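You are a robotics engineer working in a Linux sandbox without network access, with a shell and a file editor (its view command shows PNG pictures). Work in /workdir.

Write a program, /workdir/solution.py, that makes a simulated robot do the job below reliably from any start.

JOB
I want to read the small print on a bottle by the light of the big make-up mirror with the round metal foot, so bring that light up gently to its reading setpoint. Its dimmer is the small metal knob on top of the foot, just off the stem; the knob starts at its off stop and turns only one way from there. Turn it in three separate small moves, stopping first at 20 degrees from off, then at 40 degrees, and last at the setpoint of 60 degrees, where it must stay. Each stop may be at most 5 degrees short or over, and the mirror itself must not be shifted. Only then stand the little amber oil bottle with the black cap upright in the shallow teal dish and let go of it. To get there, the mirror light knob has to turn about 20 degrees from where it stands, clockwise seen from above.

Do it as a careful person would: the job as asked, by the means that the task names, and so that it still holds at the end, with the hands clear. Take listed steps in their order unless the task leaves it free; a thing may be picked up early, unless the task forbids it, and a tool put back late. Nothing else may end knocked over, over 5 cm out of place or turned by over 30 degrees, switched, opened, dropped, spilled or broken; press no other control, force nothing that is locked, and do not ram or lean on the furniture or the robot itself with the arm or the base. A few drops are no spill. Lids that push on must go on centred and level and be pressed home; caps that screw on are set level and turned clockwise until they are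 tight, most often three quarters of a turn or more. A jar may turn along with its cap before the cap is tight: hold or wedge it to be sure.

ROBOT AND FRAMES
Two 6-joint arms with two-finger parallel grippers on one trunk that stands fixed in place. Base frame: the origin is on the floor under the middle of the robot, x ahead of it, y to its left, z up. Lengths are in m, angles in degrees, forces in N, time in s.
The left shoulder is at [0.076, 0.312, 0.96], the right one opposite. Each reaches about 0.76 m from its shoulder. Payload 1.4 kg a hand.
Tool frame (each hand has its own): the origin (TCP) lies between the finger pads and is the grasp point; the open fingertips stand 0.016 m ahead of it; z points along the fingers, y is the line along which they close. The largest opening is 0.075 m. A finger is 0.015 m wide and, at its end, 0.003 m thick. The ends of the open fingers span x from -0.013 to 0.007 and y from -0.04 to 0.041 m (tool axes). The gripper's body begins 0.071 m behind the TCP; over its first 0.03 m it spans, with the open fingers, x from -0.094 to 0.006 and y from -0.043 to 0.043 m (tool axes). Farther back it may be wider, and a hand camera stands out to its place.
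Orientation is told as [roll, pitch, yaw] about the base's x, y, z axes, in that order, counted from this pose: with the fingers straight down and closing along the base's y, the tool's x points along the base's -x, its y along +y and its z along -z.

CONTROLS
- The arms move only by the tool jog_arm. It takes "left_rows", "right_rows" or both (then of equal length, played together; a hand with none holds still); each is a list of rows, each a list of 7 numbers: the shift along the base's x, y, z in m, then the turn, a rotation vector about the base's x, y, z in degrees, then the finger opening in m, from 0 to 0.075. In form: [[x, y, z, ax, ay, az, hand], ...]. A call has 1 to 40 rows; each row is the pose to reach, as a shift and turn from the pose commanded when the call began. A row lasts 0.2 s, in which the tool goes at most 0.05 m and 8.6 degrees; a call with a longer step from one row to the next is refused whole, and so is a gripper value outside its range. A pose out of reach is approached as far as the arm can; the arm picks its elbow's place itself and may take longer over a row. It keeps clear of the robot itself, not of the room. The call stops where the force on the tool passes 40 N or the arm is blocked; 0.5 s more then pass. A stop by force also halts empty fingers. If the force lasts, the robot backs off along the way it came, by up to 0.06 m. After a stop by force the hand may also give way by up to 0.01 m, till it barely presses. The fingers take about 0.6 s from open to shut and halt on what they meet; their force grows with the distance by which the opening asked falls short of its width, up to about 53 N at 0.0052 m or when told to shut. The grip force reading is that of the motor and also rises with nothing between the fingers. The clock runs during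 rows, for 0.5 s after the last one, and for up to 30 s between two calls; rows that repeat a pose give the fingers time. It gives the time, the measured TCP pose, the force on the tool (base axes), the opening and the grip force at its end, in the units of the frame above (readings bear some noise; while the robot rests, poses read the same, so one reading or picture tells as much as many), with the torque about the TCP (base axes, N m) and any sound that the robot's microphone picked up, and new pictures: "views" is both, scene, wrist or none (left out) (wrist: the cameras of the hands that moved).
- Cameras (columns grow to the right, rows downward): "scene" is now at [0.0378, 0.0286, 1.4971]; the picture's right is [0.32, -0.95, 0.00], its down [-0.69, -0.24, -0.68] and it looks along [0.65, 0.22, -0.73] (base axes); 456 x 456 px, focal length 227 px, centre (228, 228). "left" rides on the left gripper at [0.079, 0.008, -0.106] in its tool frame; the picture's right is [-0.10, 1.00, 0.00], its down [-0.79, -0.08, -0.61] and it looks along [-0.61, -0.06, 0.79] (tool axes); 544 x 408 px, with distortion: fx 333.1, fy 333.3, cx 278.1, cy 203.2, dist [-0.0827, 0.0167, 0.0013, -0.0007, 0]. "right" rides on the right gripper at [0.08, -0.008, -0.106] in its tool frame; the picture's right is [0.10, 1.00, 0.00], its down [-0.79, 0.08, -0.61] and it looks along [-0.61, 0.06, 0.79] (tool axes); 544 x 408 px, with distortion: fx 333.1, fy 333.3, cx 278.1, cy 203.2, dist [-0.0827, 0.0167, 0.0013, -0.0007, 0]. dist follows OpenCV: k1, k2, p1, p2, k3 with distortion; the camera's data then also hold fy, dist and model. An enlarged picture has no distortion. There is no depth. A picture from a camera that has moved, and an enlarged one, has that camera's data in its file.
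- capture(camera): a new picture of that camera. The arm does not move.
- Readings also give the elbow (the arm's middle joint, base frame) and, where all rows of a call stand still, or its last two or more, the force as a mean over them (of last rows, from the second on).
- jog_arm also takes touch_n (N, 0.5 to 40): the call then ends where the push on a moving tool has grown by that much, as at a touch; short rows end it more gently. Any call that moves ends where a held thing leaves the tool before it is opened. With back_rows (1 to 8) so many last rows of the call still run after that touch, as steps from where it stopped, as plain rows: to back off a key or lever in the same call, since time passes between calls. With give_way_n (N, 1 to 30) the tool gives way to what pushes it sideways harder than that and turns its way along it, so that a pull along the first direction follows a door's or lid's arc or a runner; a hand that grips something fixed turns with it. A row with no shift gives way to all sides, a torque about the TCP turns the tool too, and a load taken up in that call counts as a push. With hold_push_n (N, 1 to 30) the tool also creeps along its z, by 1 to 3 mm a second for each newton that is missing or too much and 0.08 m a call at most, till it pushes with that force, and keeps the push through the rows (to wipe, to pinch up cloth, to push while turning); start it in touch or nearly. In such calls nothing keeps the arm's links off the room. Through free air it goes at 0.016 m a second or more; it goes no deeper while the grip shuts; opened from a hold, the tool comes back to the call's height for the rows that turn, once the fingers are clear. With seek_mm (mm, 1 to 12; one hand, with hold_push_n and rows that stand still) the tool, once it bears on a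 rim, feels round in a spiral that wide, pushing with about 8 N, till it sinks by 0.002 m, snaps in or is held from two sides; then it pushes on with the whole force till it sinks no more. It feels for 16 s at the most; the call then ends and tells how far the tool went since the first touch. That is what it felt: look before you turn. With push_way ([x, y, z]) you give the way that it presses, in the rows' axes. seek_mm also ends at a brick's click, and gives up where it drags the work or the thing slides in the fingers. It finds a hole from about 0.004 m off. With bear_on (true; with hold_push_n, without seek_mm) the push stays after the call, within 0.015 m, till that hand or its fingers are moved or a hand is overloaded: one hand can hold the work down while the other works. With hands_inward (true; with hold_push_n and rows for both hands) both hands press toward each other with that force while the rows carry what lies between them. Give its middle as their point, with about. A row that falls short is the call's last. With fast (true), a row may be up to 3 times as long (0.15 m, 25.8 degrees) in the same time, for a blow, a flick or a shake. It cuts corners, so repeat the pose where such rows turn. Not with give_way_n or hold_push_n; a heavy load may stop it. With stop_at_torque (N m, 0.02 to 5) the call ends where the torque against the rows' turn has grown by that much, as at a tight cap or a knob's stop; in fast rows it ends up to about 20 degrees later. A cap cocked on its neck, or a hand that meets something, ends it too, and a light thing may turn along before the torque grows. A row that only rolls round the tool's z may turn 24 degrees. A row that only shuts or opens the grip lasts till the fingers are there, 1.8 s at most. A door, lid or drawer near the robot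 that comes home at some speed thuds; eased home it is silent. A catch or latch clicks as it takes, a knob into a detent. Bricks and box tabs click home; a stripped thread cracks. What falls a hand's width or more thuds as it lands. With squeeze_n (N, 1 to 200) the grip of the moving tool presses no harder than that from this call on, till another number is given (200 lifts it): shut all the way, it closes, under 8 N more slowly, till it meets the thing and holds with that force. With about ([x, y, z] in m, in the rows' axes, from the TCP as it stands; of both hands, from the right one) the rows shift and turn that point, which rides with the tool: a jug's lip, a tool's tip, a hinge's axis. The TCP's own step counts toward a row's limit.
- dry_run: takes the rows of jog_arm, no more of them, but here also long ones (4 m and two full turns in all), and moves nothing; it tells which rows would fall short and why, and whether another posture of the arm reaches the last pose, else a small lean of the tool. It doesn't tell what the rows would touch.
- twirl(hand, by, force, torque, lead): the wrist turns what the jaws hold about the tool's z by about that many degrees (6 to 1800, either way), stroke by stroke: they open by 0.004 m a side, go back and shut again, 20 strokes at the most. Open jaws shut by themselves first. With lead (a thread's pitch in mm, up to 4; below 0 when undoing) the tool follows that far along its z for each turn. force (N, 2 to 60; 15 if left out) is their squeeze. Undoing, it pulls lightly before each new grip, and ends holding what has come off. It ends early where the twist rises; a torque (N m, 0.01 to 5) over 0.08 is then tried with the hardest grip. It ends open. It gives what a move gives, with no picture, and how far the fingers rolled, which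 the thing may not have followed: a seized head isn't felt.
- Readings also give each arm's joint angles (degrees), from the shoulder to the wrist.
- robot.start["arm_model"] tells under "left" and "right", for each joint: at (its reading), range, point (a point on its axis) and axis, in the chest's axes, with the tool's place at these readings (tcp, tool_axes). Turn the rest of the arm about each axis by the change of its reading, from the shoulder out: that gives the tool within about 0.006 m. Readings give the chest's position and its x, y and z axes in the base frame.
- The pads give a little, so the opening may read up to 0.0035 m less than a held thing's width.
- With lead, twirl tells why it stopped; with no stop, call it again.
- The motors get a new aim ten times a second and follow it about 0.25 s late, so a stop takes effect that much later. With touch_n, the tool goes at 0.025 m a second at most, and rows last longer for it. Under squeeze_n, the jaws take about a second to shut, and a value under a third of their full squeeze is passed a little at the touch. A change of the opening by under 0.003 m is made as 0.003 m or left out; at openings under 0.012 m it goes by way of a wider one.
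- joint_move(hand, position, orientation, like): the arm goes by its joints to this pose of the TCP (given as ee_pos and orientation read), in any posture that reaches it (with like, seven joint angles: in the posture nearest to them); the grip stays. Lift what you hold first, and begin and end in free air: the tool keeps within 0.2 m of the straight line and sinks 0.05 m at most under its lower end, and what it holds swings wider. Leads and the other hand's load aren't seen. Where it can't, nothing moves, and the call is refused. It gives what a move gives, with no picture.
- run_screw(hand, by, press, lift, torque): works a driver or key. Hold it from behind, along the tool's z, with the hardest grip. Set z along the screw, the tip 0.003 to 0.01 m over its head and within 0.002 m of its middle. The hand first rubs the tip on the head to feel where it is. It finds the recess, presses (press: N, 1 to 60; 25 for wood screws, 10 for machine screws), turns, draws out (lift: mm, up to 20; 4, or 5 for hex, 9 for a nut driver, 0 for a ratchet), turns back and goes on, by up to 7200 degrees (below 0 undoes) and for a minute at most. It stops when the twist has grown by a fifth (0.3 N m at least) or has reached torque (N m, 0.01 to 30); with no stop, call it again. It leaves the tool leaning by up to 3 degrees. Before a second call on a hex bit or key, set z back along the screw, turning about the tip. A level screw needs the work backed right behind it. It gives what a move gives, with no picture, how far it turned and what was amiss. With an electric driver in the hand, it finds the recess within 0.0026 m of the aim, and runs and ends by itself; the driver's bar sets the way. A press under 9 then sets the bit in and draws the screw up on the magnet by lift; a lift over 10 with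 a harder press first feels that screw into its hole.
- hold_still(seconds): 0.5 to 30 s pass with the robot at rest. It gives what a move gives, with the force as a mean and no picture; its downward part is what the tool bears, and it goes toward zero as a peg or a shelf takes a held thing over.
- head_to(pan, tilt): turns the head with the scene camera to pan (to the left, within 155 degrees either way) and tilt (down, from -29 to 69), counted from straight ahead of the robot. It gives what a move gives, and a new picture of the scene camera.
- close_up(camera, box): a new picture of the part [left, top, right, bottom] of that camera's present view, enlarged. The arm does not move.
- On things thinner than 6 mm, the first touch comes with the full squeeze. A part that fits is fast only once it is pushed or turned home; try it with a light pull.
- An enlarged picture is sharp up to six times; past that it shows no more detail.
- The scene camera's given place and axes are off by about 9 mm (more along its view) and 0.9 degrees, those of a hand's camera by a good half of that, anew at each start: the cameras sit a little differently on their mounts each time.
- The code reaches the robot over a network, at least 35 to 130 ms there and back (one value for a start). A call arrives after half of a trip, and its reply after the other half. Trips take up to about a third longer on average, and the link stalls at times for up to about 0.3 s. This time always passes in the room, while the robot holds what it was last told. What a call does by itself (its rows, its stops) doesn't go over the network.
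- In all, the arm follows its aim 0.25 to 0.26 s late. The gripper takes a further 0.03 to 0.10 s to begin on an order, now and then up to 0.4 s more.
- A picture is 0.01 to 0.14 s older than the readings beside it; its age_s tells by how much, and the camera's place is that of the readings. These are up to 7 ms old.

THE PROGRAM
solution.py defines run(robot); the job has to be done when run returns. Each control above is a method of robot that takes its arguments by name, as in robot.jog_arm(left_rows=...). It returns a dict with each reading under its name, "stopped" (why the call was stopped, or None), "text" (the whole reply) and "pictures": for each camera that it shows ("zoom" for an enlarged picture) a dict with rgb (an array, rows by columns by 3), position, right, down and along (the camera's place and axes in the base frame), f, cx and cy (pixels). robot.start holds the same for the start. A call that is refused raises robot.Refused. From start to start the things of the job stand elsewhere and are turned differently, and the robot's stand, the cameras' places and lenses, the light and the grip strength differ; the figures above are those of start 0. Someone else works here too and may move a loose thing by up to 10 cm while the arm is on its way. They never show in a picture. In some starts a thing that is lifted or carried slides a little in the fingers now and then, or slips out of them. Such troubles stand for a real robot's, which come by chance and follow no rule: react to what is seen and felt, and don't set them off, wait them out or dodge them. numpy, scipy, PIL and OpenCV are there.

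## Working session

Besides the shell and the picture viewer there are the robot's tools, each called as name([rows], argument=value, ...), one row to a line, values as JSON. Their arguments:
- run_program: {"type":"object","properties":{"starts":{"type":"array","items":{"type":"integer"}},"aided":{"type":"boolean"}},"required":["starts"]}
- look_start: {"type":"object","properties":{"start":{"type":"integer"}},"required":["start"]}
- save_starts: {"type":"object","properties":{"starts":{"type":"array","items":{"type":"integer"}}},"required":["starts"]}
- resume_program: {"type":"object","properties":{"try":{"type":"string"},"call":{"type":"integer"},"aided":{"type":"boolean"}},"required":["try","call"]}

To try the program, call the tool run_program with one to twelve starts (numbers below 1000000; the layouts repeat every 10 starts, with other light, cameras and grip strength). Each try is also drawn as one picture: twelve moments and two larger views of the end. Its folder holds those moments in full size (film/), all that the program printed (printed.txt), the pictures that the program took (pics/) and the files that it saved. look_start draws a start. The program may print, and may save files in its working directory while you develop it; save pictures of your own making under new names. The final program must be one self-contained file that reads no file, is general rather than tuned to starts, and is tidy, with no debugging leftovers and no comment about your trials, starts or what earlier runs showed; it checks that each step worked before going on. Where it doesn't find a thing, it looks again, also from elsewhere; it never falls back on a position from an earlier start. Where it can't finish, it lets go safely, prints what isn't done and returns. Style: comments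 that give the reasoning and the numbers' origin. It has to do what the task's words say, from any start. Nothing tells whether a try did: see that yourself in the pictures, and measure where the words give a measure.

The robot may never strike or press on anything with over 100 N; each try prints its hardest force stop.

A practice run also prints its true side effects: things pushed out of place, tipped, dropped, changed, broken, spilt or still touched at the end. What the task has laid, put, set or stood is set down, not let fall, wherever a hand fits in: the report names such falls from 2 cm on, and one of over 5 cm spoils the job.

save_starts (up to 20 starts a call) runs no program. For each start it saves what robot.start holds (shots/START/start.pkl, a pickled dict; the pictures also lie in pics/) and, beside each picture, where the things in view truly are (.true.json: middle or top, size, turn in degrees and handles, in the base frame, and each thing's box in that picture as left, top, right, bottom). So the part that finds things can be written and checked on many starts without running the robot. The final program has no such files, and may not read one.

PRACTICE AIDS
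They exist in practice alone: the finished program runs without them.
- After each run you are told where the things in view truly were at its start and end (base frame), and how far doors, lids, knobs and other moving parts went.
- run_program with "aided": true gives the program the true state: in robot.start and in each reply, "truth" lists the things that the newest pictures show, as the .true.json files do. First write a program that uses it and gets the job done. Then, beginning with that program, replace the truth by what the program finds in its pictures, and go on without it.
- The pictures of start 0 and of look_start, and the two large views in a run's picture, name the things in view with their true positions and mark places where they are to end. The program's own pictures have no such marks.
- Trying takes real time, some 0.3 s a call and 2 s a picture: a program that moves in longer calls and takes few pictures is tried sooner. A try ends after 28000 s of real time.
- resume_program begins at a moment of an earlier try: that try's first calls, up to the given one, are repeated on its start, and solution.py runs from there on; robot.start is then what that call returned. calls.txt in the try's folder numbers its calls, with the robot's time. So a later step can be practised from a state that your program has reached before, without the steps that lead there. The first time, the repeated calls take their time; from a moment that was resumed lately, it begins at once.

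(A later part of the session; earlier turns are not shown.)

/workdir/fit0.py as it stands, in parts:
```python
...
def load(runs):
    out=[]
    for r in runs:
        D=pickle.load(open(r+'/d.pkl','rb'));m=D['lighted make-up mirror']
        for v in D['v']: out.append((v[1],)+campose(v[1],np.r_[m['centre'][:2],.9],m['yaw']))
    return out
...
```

View /workdir/w/a.png

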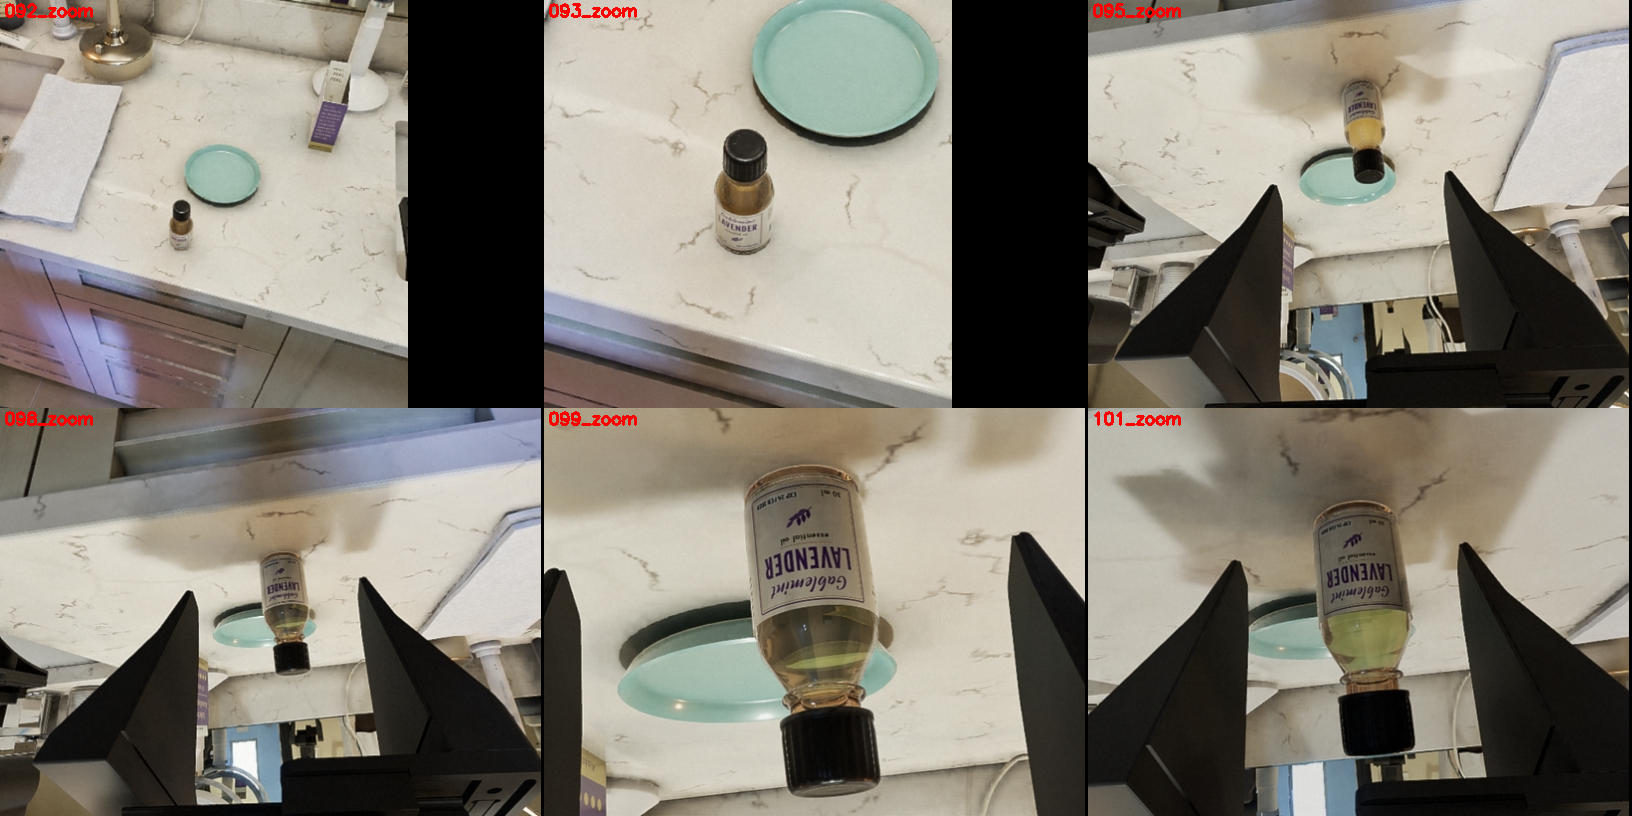

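```bash
cd /workdir; cat src/a_head.py src/b_arm.py
```

```text
"""Bring the make-up mirror's dimmer to 20, 40 and 60 degrees, then stand the oil bottle in the teal dish.

The left hand does all the work. Its readings are off by millimetres and degrees, so every
approach is steered by its own camera, which sees the fingertips and the thing in one picture.
Lengths are in m, angles in degrees, and places in the base frame unless said otherwise.
"""
import cv2
import numpy as np
from scipy.spatial.transform import Rotation

UP = np.array([0.0, 0.0, 1.0])
TOOL_DOWN = np.diag([-1.0, 1.0, -1.0])  # the tool's axes at orientation [0, 0, 0]
COUNTER_Z = 0.90                        # height of the vanity top


class Unfinished(Exception):
    """A step could not be done or confirmed."""


# ------------------------------------------------------------------ geometry

def turn(vector):
    """Rotation matrix of a rotation vector in degrees."""
    return cv2.Rodrigues(np.radians(np.asarray(vector, float)))[0]


def turn_between(start, end):
    """Rotation vector in degrees, in base axes, that leads from one set of axes to another."""
    return Rotation.from_matrix(end @ start.T).as_rotvec(degrees=True)


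def heading(azimuth):
    return turn(azimuth * UP)[:, 0]


def azimuth_of(vector):
    return np.degrees(np.arctan2(vector[1], vector[0]))


def wrapped(angle, period=360.0):
    return (angle + period / 2) % period - period / 2


def tool_axes(slant, azimuth):
    """Fingers leaning forward from straight down by slant, toward azimuth, closing horizontally."""
    return turn(azimuth * UP) @ turn([0, -slant, 0]) @ TOOL_DOWN


def arc(centre, radius, middle, half_span, count):
    """Points and tangents along a horizontal arc."""
    a = np.radians(middle + np.linspace(-half_span, half_span, count))
    return (centre + radius * np.c_[np.cos(a), np.sin(a), 0 * a], np.c_[-np.sin(a), np.cos(a), 0 * a])


def line(start, end, count):
    """Points and tangents along a line, keeping off its ends, where other edges meet it."""
    along = end - start
    return (start + np.linspace(0.1, 0.9, count)[:, None] * along,
            np.tile(along / np.linalg.norm(along), (count, 1)))


def joined(edges):
    return np.vstack([e[0] for e in edges]), np.vstack([e[1] for e in edges])


# ------------------------------------------------------------------ pictures

class View:
    """A picture without distortion and the camera's pose. Pixel centres are at whole numbers."""

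    def __init__(self, picture):
        self.rgb = picture["rgb"]
        self.f = picture["f"]
        self.centre = np.array([picture["cx"], picture["cy"]]) - 0.5
        self.eye = np.array(picture["position"], float)
        self.axes = Rotation.from_matrix(np.c_[picture["right"], picture["down"], picture["along"]]).as_matrix()
        self.size = np.array(self.rgb.shape[1::-1])
        self.clear = np.ones(self.rgb.shape[:2], np.float32)  # 0 where the robot's own fingers show
        self._fields = {}

    def project(self, points):
        seen = (points - self.eye) @ self.axes
        return self.f * seen[..., :2] / np.maximum(seen[..., 2:], 1e-3) + self.centre

    def ray(self, pixels):
        flat = (np.asarray(pixels, float) - self.centre) / self.f
        return np.concatenate([flat, np.ones_like(flat[..., :1])], axis=-1) @ self.axes.T

    def at_height(self, pixels, z):
        rays = self.ray(pixels)
        return self.eye + rays * (z - self.eye[2]) / rays[..., 2:]

    def normals(self, points, tangents):
        """Pixels of edge points and the unit normals of their edges in the picture."""
        pixels = self.project(points)
        along = self.project(points + 1e-4 * tangents) - pixels
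        along /= np.linalg.norm(along, axis=-1, keepdims=True) + 1e-12
        return pixels, np.stack([-along[..., 1], along[..., 0]], axis=-1)

    def edge_field(self, blur):
        """Edge strength (0 to 1) and doubled direction at each pixel.

        Shiny metal may be lighter or darker than what lies behind it, so the sign of an edge is
        dropped. Logarithms make it independent of the light; a step of about 12 % counts half.
        """
        if blur not in self._fields:
            smooth = cv2.GaussianBlur(np.log(self.rgb.astype(np.float32) + 20), (0, 0), blur)
            gx, gy = (cv2.Sobel(smooth, -1, *order) * (blur / 8) for order in ((1, 0), (0, 1)))
            xx, yy, xy = (gx * gx).sum(2), (gy * gy).sum(2), (gx * gy).sum(2)
            clear = cv2.erode(self.clear, np.ones((2 * int(1.5 * blur) + 1,) * 2))
            self._fields[blur] = np.dstack([xx - yy, 2 * xy]) * (clear / (xx + yy + 0.07 ** 2))[..., None]
        return self._fields[blur]

    def edge_strength(self, pixels, normals, blur):
        """How well the picture has an edge with these normals at these pixels, from -1 to 1."""
        return (sample(self.edge_field(blur), pixels) * doubled(normals)).sum(-1)

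    def holds(self, pixels):
        return sample(self.clear, pixels) > 0.99


def doubled(normals):
    x, y = normals[..., 0], normals[..., 1]
    return np.stack([x * x - y * y, 2 * x * y], axis=-1)


def sample(image, pixels):
    """The image's values at any array of pixels; 0 outside it."""
    flat = pixels.reshape(-1, 2).astype(np.float32)
    values = [cv2.remap(image, flat[None, i:i + 30000], None, cv2.INTER_LINEAR)[0]  # OpenCV's limit is 32767
              for i in range(0, len(flat), 30000)]
    return np.concatenate(values).reshape(pixels.shape[:-1] + image.shape[2:])


def enlarged(robot, camera, whole, point, half_width):
    """Close-up that spans half_width to both sides of a point. whole is the camera's present View."""
    depth = (point - whole.eye) @ whole.axes[:, 2]
    # Past six times a close-up gains no detail.
    half = whole.size / 2 * np.clip(2 * whole.f * half_width / depth / whole.size[0], 1 / 6, 1)
    middle = np.clip(whole.project(point) + 0.5, half, whole.size - half)
    box = [float(v) for v in (*(middle - half), *(middle + half))]
    return View(robot.close_up(camera=camera, box=box)["pictures"]["zoom"])


def best_shift(view, points, tangents, reach, blur):
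    """Slides edges over the picture by up to reach pixels. Returns the best mean strength and its shift.

    A shift by the whole reach costs a fifth of the strength, so that the nearer of two matches wins.
    """
    pixels, normals = view.normals(points, tangents)
    step = max(1, int(blur))
    count = int(reach / step)
    field = np.pad(view.edge_field(blur)[::step, ::step], ((2 * count + 1,) * 2,) * 2 + ((0, 0),))
    total = np.zeros((2 * count + 1,) * 2, np.float32)
    near = (np.abs(pixels - view.size / 2) < view.size / 2 + (count - 1) * step).all(1)
    for (x, y), way in zip(np.round(pixels[near] / step).astype(int) + count + 1, doubled(normals[near])):
        window = field[y:y + 2 * count + 1, x:x + 2 * count + 1]
        total += window[..., 0] * np.float32(way[0]) + window[..., 1] * np.float32(way[1])
    away = np.linspace(-1, 1, 2 * count + 1) ** 2
    total *= 1 - 0.2 * (away[:, None] + away)
    y, x = np.unravel_index(total.argmax(), total.shape)
    return total.max() / len(points), (np.array([x, y]) - count) * step


def nearest_edges(view, points, tangents, reach):
    """For each edge point, the pixel of the likeliest edge across it, its normal and a weight."""
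    pixels, normals = view.normals(points, tangents)
    offsets = np.linspace(-2.5 * reach, 2.5 * reach, 51)
    strength = view.edge_strength(pixels[:, None] + offsets[:, None] * normals[:, None], normals[:, None], 1.2)
    strength = np.clip(strength, 0, 0.98)
    # Undoing the saturation finds the steepest place of a strong edge.
    steepness = np.sqrt(strength / (1 - strength))
    best = (steepness * np.exp(-0.5 * (offsets / (1.5 * reach)) ** 2)).argmax(1)
    weights = np.sqrt(strength[np.arange(len(best)), best]) * view.holds(pixels)
    return pixels + offsets[best, None] * normals, normals, weights


def fit_edges(views, model, spread, reaches):
    """Parameters with which model's edges lie on the edges in the views, and the mean strength there.

    model(parameters) gives points, tangents and a mask of those that can be seen. The parameters
    start at 0 and are expected within spread. reaches are the search widths in pixels of the
    successive rounds.
    """
    spread = np.asarray(spread, float)
    x = np.zeros(len(spread))
    for reach in reaches:
        points, tangents, shown = model(x)
        nudged = [model(x + 0.01 * step)[0] for step in np.diag(spread)]
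        slopes, misses, weights = [], [], []
        for view in views:
            found, normals, weight = nearest_edges(view, points, tangents, reach)
            here = view.project(points)
            slopes.append(np.array([((view.project(p) - here) * normals).sum(1) for p in nudged]).T / 0.01)
            misses.append(((found - here) * normals).sum(1))
            weights.append(weight * shown)
        slopes, misses, weights = np.vstack(slopes), np.concatenate(misses), np.concatenate(weights)
        step = np.zeros(len(x))
        for _ in range(6):  # Cauchy weights let reflections and hidden stretches drop out
            w = weights / (reach ** 2 + 4 * (misses - slopes @ step) ** 2)
            step = np.linalg.solve(slopes.T @ (w[:, None] * slopes) + np.eye(len(x)),
                                   slopes.T @ (w * misses) - x / spread)
        x = x + step * spread
    points, tangents, shown = model(x)
    strengths = []
    for view in views:
        pixels, normals = view.normals(points, tangents)
        strengths.append(view.edge_strength(pixels, normals, 1.2)[shown & view.holds(pixels)])
    strengths = np.concatenate(strengths)
    return x, strengths.sum() / max(len(strengths), len(points) / 3)


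# ------------------------------------------------------------------ the arm

MOVING_JOINTS = [0, 1, 3, 4, 5, 6]  # the third of the seven readings is a fixed joint
OPEN = 0.075
# The point of a fingertip that is outermost in the hand camera, in the tool frame. It lies
# TIP_OUTSIDE beyond the pad's face. Measured in pictures at several openings.
TIP = np.array([0.006, 0.0, 0.015])
TIP_OUTSIDE = 0.00175
# Cross-sections of a finger at its tip, its knee and its root: (z, least x, greatest x, thickness).
FINGER = [(0.016, -0.007, 0.007, 0.0035), (-0.013, -0.029, 0.007, 0.0085), (-0.062, -0.062, 0.007, 0.027)]


class Hand:
    """One arm with its camera. Poses that go in and out are true ones, as far as they are known.

    The hand is truly turned against its reading by skew (tool axes, about the camera), and the
    camera truly sits at mount in the tool frame. Both are learnt from pictures.
    """

    def __init__(self, robot, side):
        self.robot, self.side = robot, side
        self.reply = robot.start
        self.aim = self.read_pose()
        self.opening = min(OPEN, self.width)
        self.skew = np.eye(3)

        position, axes = self.aim
        self.whole = View(robot.start["pictures"][side])
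        self.given_mount = (self.whole.eye - position) @ axes
        self.mount = self.given_mount.copy()
        self.camera_axes = axes.T @ self.whole.axes

        model = robot.start["arm_model"][side]
        chest, chest_axes = np.array(robot.start["chest position"]), np.array(robot.start["chest axes"])
        self.model_angles = np.array(model["at"])[MOVING_JOINTS]
        self.joint_points = chest + np.array(model["point"])[MOVING_JOINTS] @ chest_axes
        self.joint_axes = np.array(model["axis"])[MOVING_JOINTS] @ chest_axes
        self.joint_axes /= np.linalg.norm(self.joint_axes, axis=1, keepdims=True)
        self.model_pose = self.aim
        self.limits = np.array(model["range"])[MOVING_JOINTS]
        self.limits[2, 0] = 15.0  # the elbow is straight at 14 degrees
        self.shoulder = self.joint_points[0]

    # readings

    @property
    def width(self):
        return self.reply[self.side + "_gripper_width"]

    def read_pose(self):
        angles = self.reply[self.side + "_orientation"]
        return (np.array(self.reply[self.side + "_ee_pos"]),
                Rotation.from_euler("xyz", angles, degrees=True).as_matrix() @ TOOL_DOWN)

    def pose(self):
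        position, axes = self.read_pose()
        return position + axes @ (self.mount - self.skew @ self.mount), axes @ self.skew

    def as_read(self, position, axes):
        read_axes = axes @ self.skew.T
        return position + (axes - read_axes) @ self.mount, read_axes

    # kinematics, in poses as read

    def forward(self, angles):
        """TCP, tool axes and Jacobian (with 0.3 m to the radian) at these joint angles."""
        axes, shift, ways, points = np.eye(3), np.zeros(3), [], []
        for way, point, angle in zip(self.joint_axes, self.joint_points, angles - self.model_angles):
            ways.append(axes @ way)
            points.append(axes @ point + shift)
            axes = axes @ turn(way * angle)
            shift = points[-1] - axes @ point
        tcp = axes @ self.model_pose[0] + shift
        jacobian = np.vstack([np.cross(ways, tcp - np.array(points)).T, 0.3 * np.array(ways).T])
        return tcp, axes @ self.model_pose[1], jacobian

    def inverse(self, position, axes):
        """Joint angles for a pose, near the present ones, and by how much they miss it."""
        angles = np.array(self.reply[self.side + "_joint angles"])[MOVING_JOINTS]
        for _ in range(60):
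            tcp, reached, jacobian = self.forward(angles)
            miss = np.r_[position - tcp, 0.3 * np.radians(turn_between(reached, axes))]
            if np.linalg.norm(miss) < 2e-5:
                break
            step = np.degrees(np.linalg.solve(jacobian.T @ jacobian + 1e-5 * np.eye(6), jacobian.T @ miss))
            angles = np.clip(angles + step / max(1, np.abs(step).max() / 15), *self.limits.T)
        return angles, np.linalg.norm(miss)

    def reaches(self, position, axes, spare=4.0):
        """Whether the pose can be taken with every joint spare degrees from its ends."""
        angles, miss = self.inverse(*self.as_read(position, axes))
        return miss < 5e-4 and np.abs(angles[:, None] - self.limits).min() > spare

    # moves

    def play(self, poses, **options):
        """Runs through poses as read. Returns whether the call ran to its end."""
        rows = [[*map(float, position - self.aim[0]), *map(float, turn_between(self.aim[1], axes)), self.opening]
                for position, axes in poses]
        self.reply = self.robot.jog_arm(**{self.side + "_rows": rows}, **options)
        done = not self.reply["stopped"] and not any("out of reach" in key for key in self.reply)
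        if not done: log("NOT DONE", self.reply["stopped"], [(k, v) for k, v in self.reply.items() if "reach" in k])  #DEV
        # A call that ends early leaves the arm's aim where the arm is.
        self.aim = poses[-1] if done else self.read_pose()
        return done

    def straight_to(self, position, axes, step, rest=2):
        """Rows from the present aim to a pose as read: step long, 5 degrees at most, then rest rows still."""
        shift, swing = position - self.aim[0], turn_between(self.aim[1], axes)
        count = int(np.clip(np.ceil(max(np.linalg.norm(shift) / step, np.linalg.norm(swing) / 5)), 1, 40 - rest))
        return [(self.aim[0] + t * shift, turn(t * swing) @ self.aim[1])
                for t in [*np.linspace(0, 1, count + 1)[1:], *[1.0] * rest]]

    def move(self, position, axes, step=0.025, **options):
        return self.play(self.straight_to(*self.as_read(position, axes), step), **options)

    def settle(self, position, axes, within, tries=14):
        """Goes to a pose and works off what friction leaves over. Returns whether it got there.

        within is the miss allowed forward, sideways and upward. The joints stick and slip by some
        tenths of a degree at random, so the aim is moved on by a part of the miss till it fits.
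        """
        goal, goal_axes = self.as_read(position, axes)
        ways = turn(azimuth_of(np.cross(axes[:, 1], UP)) * UP)
        if np.linalg.norm(goal - self.read_pose()[0]) > 0.008:
            self.move(position, axes, step=0.008)
        for _ in range(tries):
            miss = goal - self.read_pose()[0]
            log("      settle", (-miss @ ways * 1000).round(1), ((self.aim[0] - goal) @ ways * 1000).round(1))  #DEV
            if (np.abs(miss @ ways) < within).all():
                return True
            lead = self.aim[0] - goal + 0.7 * miss
            lead *= min(1, 0.014 / np.linalg.norm(lead))  # friction never takes more; beyond it something is in the way
            self.play(self.straight_to(goal + lead, goal_axes, 0.008))
        return False

    def set_fingers(self, opening, **options):
        self.opening = opening
        self.play([self.aim] * 4, **options)

    # the camera

    def place(self, view):
        """Gives a picture of this camera its true pose."""
        position, axes = self.pose()
        view.eye, view.axes = position + axes @ self.mount, axes @ self.camera_axes
        return view

    def look(self, point, half_width):
        view = self.place(enlarged(self.robot, self.side, self.place(self.whole), point, half_width))
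        position, axes = self.pose()
        parts = [[(x, y, z) for x in (-0.094, 0.018) for y in (-0.06, 0.06) for z in (-0.071, -0.075)]]  # the palm
        for side in (-1, 1):
            rings = [[(x0, side * self.width / 2, z), (x1, side * self.width / 2, z),
                      (x1, side * (self.width / 2 + thickness), z)] for z, x0, x1, thickness in FINGER]
            parts += [rings[0] + rings[1], rings[1] + rings[2]]
        for corners in parts:
            pixels = view.project(position + np.array(corners) @ axes.T)
            cv2.fillConvexPoly(view.clear, cv2.convexHull(np.round(pixels).astype(np.int32)), 0)
        return view

    def find_mount(self):
        """Learns where the camera sits from the two fingertips, seen against something bright."""
        position, axes = self.pose()
        tips = [TIP + [0, side * (self.width / 2 + TIP_OUTSIDE), 0] for side in (-1, 1)]
        view = self.look(position + axes @ TIP, self.width / 2 + 0.022)
        pixels = [fingertip(view, view.project(position + axes @ tip)) for tip in tips]
        if pixels[0] is None or pixels[1] is None:
            return False
        rays = view.ray(pixels) @ axes
        depths = np.linalg.lstsq(np.c_[-rays[0], rays[1]], tips[1] - tips[0], rcond=None)[0]
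        mount = TIP - depths @ rays / 2
        slack = np.linalg.norm(depths[1] * rays[1] - depths[0] * rays[0] - (tips[1] - tips[0]))
        log("mount", ((mount - self.given_mount) * 1000).round(1), round(slack * 1000, 2))  #DEV
        # The mount is off by about 5 mm and half a degree; more means a wrong corner was taken.
        if slack > 0.003 or np.linalg.norm(mount - self.given_mount) > 0.025:
            return False
        self.mount = mount
        return True


def fingertip(view, guess):
    """Top pixel of the black finger that comes up from below near guess, or None."""
    half, fine = int(0.11 * view.f), 4  # the mount's error moves a tip by under 0.11 rad
    corner = np.maximum(guess.astype(int) - half, 0)
    patch = view.rgb[corner[1]:corner[1] + 2 * half, corner[0]:corner[0] + 2 * half].mean(2).astype(np.float32)
    patch = cv2.resize(cv2.GaussianBlur(patch, (0, 0), 0.7), None, fx=fine, fy=fine, interpolation=cv2.INTER_CUBIC)
    dark, bright = np.percentile(patch[-3 * fine:], 10), np.median(patch[:half * fine // 2])
    _, labels = cv2.connectedComponents((patch < 0.6 * dark + 0.4 * bright).astype(np.uint8))
    entering = labels[-1][labels[-1] > 0]
    if bright < 2 * dark or not len(entering):
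        return None
    rows, columns = np.nonzero(labels == np.bincount(entering).argmax())
    if rows.min() == 0:
        return None
    top = rows < rows.min() + 0.0025 * view.f * fine
    return corner + np.array([columns[top].mean() + 0.5, rows.min()]) / fine - 0.5
```

```bash
cd /workdir; cat src/c_mirror.py src/dev.py e5.py; cat mont.py; ls; ls shots/0 shots/0/pics
```

```text
# ------------------------------------------------------------------ the mirror and its knob

# The mirror's own frame: origin under the stem, x toward its back, z up. All sizes were measured
# by fitting these outlines to close pictures. Circles are (radius, height, half of the arc seen).
FOOT_RADIUS, FOOT_HEIGHT = 0.070, 0.040
CIRCLES = [(0.0692, 0.0, 66), (FOOT_RADIUS, FOOT_HEIGHT, 69),
           (0.0238, 0.0491, 75), (0.0134, 0.0575, 69), (0.0130, 0.0669, 69)]
# Flanks of the foot, cone, neck and stem: (lower radius, lower height, upper radius, upper height).
FLANKS = [(FOOT_RADIUS, 0.003, FOOT_RADIUS, 0.039), (0.0238, 0.0491, 0.0154, 0.0575),
          (0.0134, 0.0575, 0.0130, 0.0669), (0.0110, 0.076, 0.0108, 0.14)]
KNOB = np.array([-0.0481, 0.0090, 0.0])
KNOB_RADIUS, KNOB_BOTTOM, KNOB_SHOULDER, KNOB_TOP = 0.00935, 0.046, 0.0612, 0.065
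RIDGE_PITCH = 30.0  # twelve ridges; the black pointer is on the one that faces forward at off


class Mirror:
    """Where the mirror stands, which way its back faces, and the knob's angle from off."""

    def __init__(self, origin, yaw=0.0):
        self.origin, self.yaw, self.angle = origin, yaw, 0.0

    def knob(self, height):
        return self.origin + turn(self.yaw * UP) @ KNOB + height * UP

    def body_edges(self, eye):
        toward, distance = azimuth_of(eye - self.origin), np.linalg.norm((eye - self.origin)[:2])
        edges = [arc(self.origin + z * UP, r, toward, span, 12 + int(400 * r)) for r, z, span in CIRCLES]
        for side in (-1, 1):
            for r0, z0, r1, z1 in FLANKS:
                out = heading(toward + side * np.degrees(np.arccos(r0 / distance)))
                edges.append(line(self.origin + r0 * out + z0 * UP, self.origin + r1 * out + z1 * UP,
                                  4 + int(280 * (z1 - z0))))
        return joined(edges)

    def knob_edges(self, eye, ridges=None):
        """The knob's outline and ridges. ridges numbers them; by default those that face the eye."""
        bottom, shoulder = self.knob(KNOB_BOTTOM), self.knob(KNOB_SHOULDER)
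        toward = azimuth_of(eye - bottom)
        edges = [arc(centre, 0.98 * KNOB_RADIUS, toward, 50, 10) for centre in (bottom, shoulder)]
        for ridge in self.facing_ridges(eye) if ridges is None else ridges:
            out = KNOB_RADIUS * heading(self.pointing() + RIDGE_PITCH * ridge)
            edges.append(line(bottom + out, shoulder + out, 10))
        return joined(edges)

    def pointing(self):
        return self.yaw + 180 - self.angle

    def facing_ridges(self, eye):
        off = wrapped(self.pointing() + RIDGE_PITCH * np.arange(12) - azimuth_of(eye - self.knob(0)))
        return np.flatnonzero(np.abs(off) < 100)  # a ridge shows while one of its two faces does

    def behind_knob(self, eye, points):
        sight, axis = points - eye, self.knob(0)
        closest = eye + sight * ((sight[:, :2] @ (axis - eye)[:2]) / (sight[:, :2] ** 2).sum(1))[:, None]
        return ((np.linalg.norm((closest - axis)[:, :2], axis=1) < KNOB_RADIUS + 0.0005)
                & (closest[:, 2] < axis[2] + KNOB_TOP) & (points[:, 2] > axis[2] + KNOB_BOTTOM))

    def pointer_darkness(self, view):
        """How much darker the pointer's blade is than the knob's top at both sides, in logarithms."""
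        out = heading(self.pointing())
        blade = self.knob(0.0638) + np.linspace(0.0070, 0.0086, 5)[:, None] * out
        across = view.axes[:, 0]
        grey = np.log(sample(view.rgb, view.project(np.stack([blade + s * across for s in (0, -0.002, 0.002)])))
                      .mean((1, 2)) + 10)
        return grey[1:].mean() - grey[0]


def shifted(view, shift):
    """Turns a view's camera so that what is projected into it moves by shift pixels."""
    view.axes = view.axes @ turn(np.degrees([shift[1], -shift[0], 0]) / view.f)


def match_coarsely(view, edges, reach, rolls):
    """Turns the view's camera till the edges lie roughly on the picture; reach is in degrees."""
    axes, sight = view.axes, edges[0].mean(0) - view.eye
    trials = []
    for roll in rolls:
        view.axes = turn(roll * sight / np.linalg.norm(sight)) @ axes
        trials.append((*best_shift(view, *edges, np.radians(reach) * view.f, 3.0), view.axes))
    _, shift, view.axes = max(trials, key=lambda trial: trial[0])
    shifted(view, shift)


def fit_mirror(views, mirror, with_knob, reaches):
    """Moves the views' camera, and turns the knob, till the outlines fit. Returns the mean edge strength."""
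    eye, pivot, angle = views[0].eye, mirror.knob(KNOB_BOTTOM), mirror.angle
    body = mirror.body_edges(eye)
    ridges = mirror.facing_ridges(eye)
    shown = ~mirror.behind_knob(eye, body[0])
    if with_knob:
        shown = np.r_[shown, np.ones(len(mirror.knob_edges(eye, ridges)[0]), bool)]

    def model(x):
        mirror.angle = angle + x[6]
        points, tangents = joined([body, mirror.knob_edges(eye, ridges)]) if with_knob else body
        return (points - pivot) @ turn(x[:3]).T + pivot + x[3:6], tangents @ turn(x[:3]).T, shown

    x, strength = fit_edges(views, model, [2, 2, 2, 0.005, 0.005, 0.005, 5], reaches)
    mirror.angle = angle + x[6]
    for view in views:
        view.eye, view.axes = (view.eye - pivot - x[3:6]) @ turn(x[:3]) + pivot, turn(x[:3]).T @ view.axes
    return strength


def adopt(hand, mirror, view):
    """Takes over a fitted camera pose: its turn as the hand's skew, its shift as the mirror's place."""
    position, axes = hand.pose()
    mirror.origin = mirror.origin + position + axes @ hand.mount - view.eye
    hand.skew = hand.read_pose()[1].T @ view.axes @ hand.camera_axes.T


def fit_from_afar(view, mirror):
    """First fit in the hand's camera, whose turn may be off by ten degrees, with the mirror's yaw unknown."""
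    match_coarsely(view, mirror.body_edges(view.eye), 12, np.arange(-12, 13, 2))
    fit_mirror([view], mirror, False, (5, 4, 3, 2))
    trials = []
    facing = azimuth_of(mirror.origin - view.eye)
    for mirror.yaw in facing + np.arange(-70, 70, 0.5):
        outline = view.edge_strength(*view.normals(*mirror.knob_edges(view.eye)), 1.2).mean()
        trials.append((outline + 0.15 * mirror.pointer_darkness(view), mirror.yaw))
    mirror.yaw = max(trials)[1]
    angle = mirror.angle
    strength = fit_mirror([view], mirror, True, (2, 1.5, 1))
    mirror.angle = angle  # from afar the ridges are too fine to read it
    return strength


def fit_wide(view, mirror):
    """Refit of the whole foot from near by, where the last fit is at most a few degrees off."""
    body = mirror.body_edges(view.eye)
    shown = ~mirror.behind_knob(view.eye, body[0])
    match_coarsely(view, joined([(body[0][shown], body[1][shown]), mirror.knob_edges(view.eye)]), 4, (-2, 0, 2))
    return fit_mirror([view], mirror, False, (4, 3, 2))


def fit_knob(wide, near, mirror, least):
    """Reads the knob's angle from its ridges. They repeat, so it must lie within one pitch above least."""
    trials = []
    for mirror.angle in least + np.arange(0, RIDGE_PITCH, 1.0):
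        for side in np.arange(-0.0015, 0.0016, 0.00025):
            near.eye, near.axes = wide.eye + side * wide.axes[:, 0], wide.axes
            outline = near.edge_strength(*near.normals(*mirror.knob_edges(near.eye)), 2.0).mean()
            trials.append((outline, mirror.angle, side))
    _, mirror.angle, side = max(trials)
    near.eye = wide.eye = wide.eye + side * wide.axes[:, 0]
    return fit_mirror([wide, near], mirror, True, (3, 2, 1.5, 1, 1))


def survey_mirror(hand, mirror):
    view = hand.look(mirror.origin + 0.05 * UP, 0.125)
    REC.append(("survey", view.__dict__.copy(), mirror.__dict__.copy(), hand_state(hand)))  #DEV
    strength = fit_from_afar(view, mirror)
    log("survey", round(strength, 2), round(mirror.yaw, 1))  #DEV
    DRAW([view], mirror)  #DEV
    if strength > 0.25:
        adopt(hand, mirror, view)
    return strength > 0.25


def track_mirror(hand, mirror, least=None):
    """Refits the mirror from near by, and reads the knob's angle. Returns whether both were seen well."""
    least = mirror.angle - RIDGE_PITCH / 2 if least is None else least
    wide = hand.look(mirror.origin + 0.05 * UP, 0.095)
    REC.append(("wide", wide.__dict__.copy(), mirror.__dict__.copy(), hand_state(hand), least))  #DEV
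    fit_wide(wide, mirror)
    near = hand.look(hand.place(hand.whole).eye + hand.whole.axes @ wide.axes.T @ (mirror.knob(0.057) - wide.eye), 0.024)
    REC.append(("near", near.__dict__.copy()))  #DEV
    strength = fit_knob(wide, near, mirror, least)
    DRAW([wide, near], mirror)  #DEV
    before = mirror.knob(0), hand.skew  #DEV
    good = strength > 0.35
    if good:
        adopt(hand, mirror, wide)
    log("   track s %.2f angle %.1f TRUE %s" % (strength, mirror.angle, TRUE(hand.robot)[0]), "dk", ((mirror.knob(0) - before[0]) * 1000).round(1), "skew", turn_between(np.eye(3), hand.skew).round(1), *tip_rel(hand, mirror))  #DEV
    return good


# ---- development only
import pickle
np.set_printoptions(precision=4, suppress=True, linewidth=250)
REC = []; NDRAW = [0]
def log(*a):
    with open('log.txt', 'a') as f: print(*a, file=f)
def hand_state(h): return dict(read=h.read_pose(), skew=h.skew.copy(), mount=h.mount.copy(), width=h.width, cam=h.camera_axes, true=TRUE(h.robot))
class Spy:
    def __init__(s, r): s._r = r; s.known = {}; s.note(r.start)
    def note(s, rep):
        for t in rep.get('truth', []) if isinstance(rep, dict) else []: s.known[t['name']] = t
    def __getattr__(s, k):
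        v = getattr(s._r, k)
        if k in ('start', 'Refused'): return v
        def f(**kw):
            rep = v(**kw); s.note(rep)
            if rep.get('stopped') or 'sound' in rep.get('text', ''): log('  >>', k, rep.get('stopped'), [(a, b) for a, b in rep.items() if 'sound' in a])
            return rep
        return f
def TRUE(robot):
    k = getattr(robot, 'known', {})
    return k.get('mirror light knob', {}).get('now'), k.get('mirror light knob', {}).get('centre')
def tip_rel(hand, mirror):
    p, R = hand.pose(); az = azimuth_of(np.cross(R[:, 1], UP)); d = p + R @ TIP - mirror.knob(0)
    return "tip", np.round([d @ heading(az) * 1000, d @ heading(az + 90) * 1000, d[2] * 1000], 1), "az %.1f" % (az - mirror.yaw), "F", hand.reply['left_wrist_force'], hand.width
def DRAW(views, mirror):
    ims = []
    for v in views:
        im = v.rgb[:, :, ::-1].copy(); P = joined([mirror.body_edges(v.eye), mirror.knob_edges(v.eye)])[0]
        for u, h in zip(v.project(P), ~v.holds(v.project(P))): cv2.circle(im, tuple(np.round(u * 4).astype(int)), 4, (0, 0, 255) if h else (0, 255, 0), -1, cv2.LINE_AA, 2)
        im[cv2.Canny((v.clear * 255).astype(np.uint8), 50, 100) > 0] = (255, 128, 0)
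        ims.append(im[::-1, ::-1])
    cv2.imwrite('fit%02d.jpg' % NDRAW[0], np.hstack(ims)); NDRAW[0] += 1
def dump():
    for r in REC: r[1].pop('_fields', None)
    pickle.dump(REC, open('rec.pkl', 'wb'))
def grip_pose(mirror, slant, az, back=0., up=0.):
    R = tool_axes(slant, az)
    return mirror.knob(0.0508 + up) + (0.002 - back) * heading(az) - R @ TIP, R
def run(robot):
    robot = Spy(robot)
    try: go(robot)
    finally: dump()
def go(robot):
    sp = View(robot.head_to(pan=24, tilt=35)['pictures']['scene']); enlarged(robot, 'scene', sp, np.array([.7, .37, .93]), .25)
    K = np.array(TRUE(robot)[1]); h = Hand(robot, 'left'); az = azimuth_of(K - h.shoulder)
    m = Mirror(np.r_[K[:2] + [.047, 0], .9])
    p, R = h.pose()
    if p[2] < 1: h.move(np.r_[p[:2], 1.02], R)
    h.move(np.array([.38, .36, 1.05]), tool_axes(25, az))
    h.move(K - .21 * heading(az) + .06 * UP, tool_axes(15, az)); log(h.find_mount())
    h.move(K - .17 * heading(az) + .06 * UP, tool_axes(30, az))
    if not survey_mirror(h, m): return
    slant = next(s for s in range(52, 70, 2) if all(h.reaches(*grip_pose(m, s, az + d, -.005), spare=10) for d in (-12, 12)))
    log('slant', slant, 'yaw', m.yaw, az)
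    h.move(*grip_pose(m, slant, az + 10, .07, .02))
    if not track_mirror(h, m): return
    h.set_fingers(.045)
    for i in range(3):
        h.settle(*grip_pose(m, slant, az + 10, .015, .012), within=.004)
        if not track_mirror(h, m): return
        for k in range(3):
            h.settle(*grip_pose(m, slant, az + 10), within=[.0025,.0012,.0015])
            if not track_mirror(h, m): return
            if np.linalg.norm(h.pose()[0] - grip_pose(m, slant, az + 10)[0]) < .003: break
        log('close'); h.set_fingers(0., squeeze_n=(200,30,12)[i]); track_mirror(h, m)
        p, R = h.pose(); c = m.knob(0); log('turn')
        h.play([h.as_read(c + turn(-t * UP) @ (p - c), turn(-t * UP) @ R) for t in [*np.linspace(0, 20, 11)[1:], 20, 20]])
        log('  read turn', turn_between(R, h.pose()[1]).round(1), h.reply['left_ft_torque'], h.reply['left_gripper_force']); track_mirror(h, m, m.angle-3)
        log('open'); h.set_fingers(.045); track_mirror(h, m)
        h.move(*grip_pose(m, slant, az - 10, .015, .012), step=.01)
    h.move(*grip_pose(m, slant, az, .15, .05)); h.set_fingers(OPEN)
    B = np.array(robot.known['oil dropper bottle']['centre']); by = robot.known['oil dropper bottle']['yaw'] + 90; Dd = np.array(robot.known['ring dish']['centre'])
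    h.move(np.array([.42, .36, 1.06]), tool_axes(35, az))
    sp = View(robot.head_to(pan=10, tilt=50)['pictures']['scene']); enlarged(robot, 'scene', sp, (B + Dd) / 2, .3); enlarged(robot, 'scene', sp, B, .1)
    h.move(B - .07 * heading(by) + .11 * UP, tool_axes(30, by)); h.look(B, .2)
    h.move(B - .07 * heading(by) + .04 * UP, tool_axes(35, by)); h.look(B, .2); h.look(B, .07)
    h.move(B, tool_axes(35, by), step=.01); h.look(B, .09)
import cv2,sys,glob,numpy as np
# mont.py run cols height idx...
run=glob.glob(f'runs/{sys.argv[1]}*')[0];cols=int(sys.argv[2]);H=int(sys.argv[3])
fs=[]
for a in sys.argv[4:]:
    fs+=sorted(glob.glob(f'{run}/pics/{int(a):03d}_*.png')) if a.isdigit() else sorted(glob.glob(f'{run}/{a}'))
W=int(H*4/3);ims=[]
for f in fs:
    im=cv2.imread(f)
    k=min(H/im.shape[0],W/im.shape[1]);im=cv2.resize(im,None,fx=k,fy=k,interpolation=cv2.INTER_AREA if k<1 else cv2.INTER_CUBIC)
    c=np.zeros((H,W,3),np.uint8);c[:im.shape[0],:im.shape[1]]=im[:H,:W]
    cv2.putText(c,f.split('/')[-1][:-4],(4,16),0,.55,(0,0,255),2);ims.append(c)
while len(ims)%cols: ims.append(np.zeros_like(ims[0]))
cv2.imwrite('w/a.png',np.vstack([np.hstack(ims[i:i+cols]) for i in range(0,len(ims),cols)]))
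base.py
e1.py
e2.py
e3.py
e4.py
e5.py
e6.py
fing.py
fit0.py
fit1.py
kin.py
mont.py
pics
runs
shots
solution.py
src
start0
tips.py
w
shots/0:
pics
start.pkl

shots/0/pics:
000_left.json
000_left.png
000_left.true.json
000_right.json
000_right.png
000_right.true.json
000_scene.json
000_scene.png
000_scene.true.json
```

```bash
cd /workdir; cat > w/m.py <<'E'
import cv2,numpy as np,pickle,json
ims=[]
for s in range(10):
    st=pickle.load(open(f'shots/{s}/start.pkl','rb')); p=st['pictures']['scene']
    ims.append(cv2.resize(p['rgb'][:,:,::-1],(380,380),interpolation=cv2.INTER_AREA))
    T=json.load(open(f'shots/{s}/pics/000_scene.true.json'))
    T=T if isinstance(T,list) else T.get('things',T)
    d={t['name']:t for t in T}
    print(s,st['head pan, tilt'],round(p['f']),np.round(p['position'],2),[ (n,np.round(d[n].get('centre',d[n].get('top')),3).tolist()) for n in d if n in('oil dropper bottle','ring dish')])
    if s==0:
        for t in T: print('   ',t['name'],t.get('centre'),t.get('size'))
cv2.imwrite('w/a.png',np.vstack([np.hstack(ims[:5]),np.hstack(ims[5:])]))
E
python3 w/m.py
```

```text
0 [18.8, 46.9] 227 [0.04 0.03 1.5 ] [('oil dropper bottle', [0.381, 0.109, 0.94]), ('ring dish', [0.481, 0.136, 0.909])]
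    oil dropper bottle [0.381, 0.109, 0.94] [0.032, 0.032, 0.08]
    ring dish [0.481, 0.136, 0.909] [0.116, 0.113, 0.018]
    white face cloth [0.471, 0.362, 0.907] None
    main cupboard inner door [0.388, -0.246, 0.592] None
    lid [0.381, 0.109, 0.974] [0.024, 0.024, 0.018]
    basin plug [0.55, 0.567, 0.751] [0.05, 0.049, 0.028]
    main cupboard outer door [0.431, -0.611, 0.592] None
    corner cupboard inner door [0.301, 0.495, 0.592] None
1 [8.2, 52.9] 170 [0.04 0.01 1.49] [('oil dropper bottle', [0.413, 0.151, 0.94]), ('ring dish', [0.572, 0.117, 0.909])]
2 [17.3, 44.8] 235 [0.04 0.03 1.5 ] [('oil dropper bottle', [0.596, 0.085, 0.94]), ('ring dish', [0.689, 0.241, 0.909])]
3 [24.0, 47.6] 204 [0.03 0.04 1.5 ] [('oil dropper bottle', [0.375, 0.135, 0.94]), ('ring dish', [0.521, 0.14, 0.909])]
4 [12.5, 46.7] 172 [0.04 0.02 1.5 ] [('oil dropper bottle', [0.375, 0.093, 0.94]), ('ring dish', [0.527, 0.062, 0.909])]
5 [4.7, 43.4] 175 [0.05 0.01 1.5 ] [('oil dropper bottle', [0.385, 0.105, 0.94]), ('ring dish', [0.523, 0.08, 0.909])]
6 [24.5, 38.7] 217 [0.04 0.04 1.51] [('oil dropper bottle', [0.408, 0.151, 0.94]), ('ring dish', [0.508, 0.224, 0.909])]
7 [30.2, 51.6] 183 [0.03 0.04 1.49] [('oil dropper bottle', [0.377, 0.072, 0.94]), ('ring dish', [0.488, 0.139, 0.909])]
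8 [6.1, 48.9] 219 [0.04 0.01 1.49] [('oil dropper bottle', [0.399, 0.058, 0.94]), ('ring dish', [0.521, 0.013, 0.909])]
9 [21.5, 57.3] 193 [0.03 0.03 1.48] [('oil dropper bottle', [0.39, 0.053, 0.94]), ('ring dish', [0.568, 0.061, 0.909])]
```

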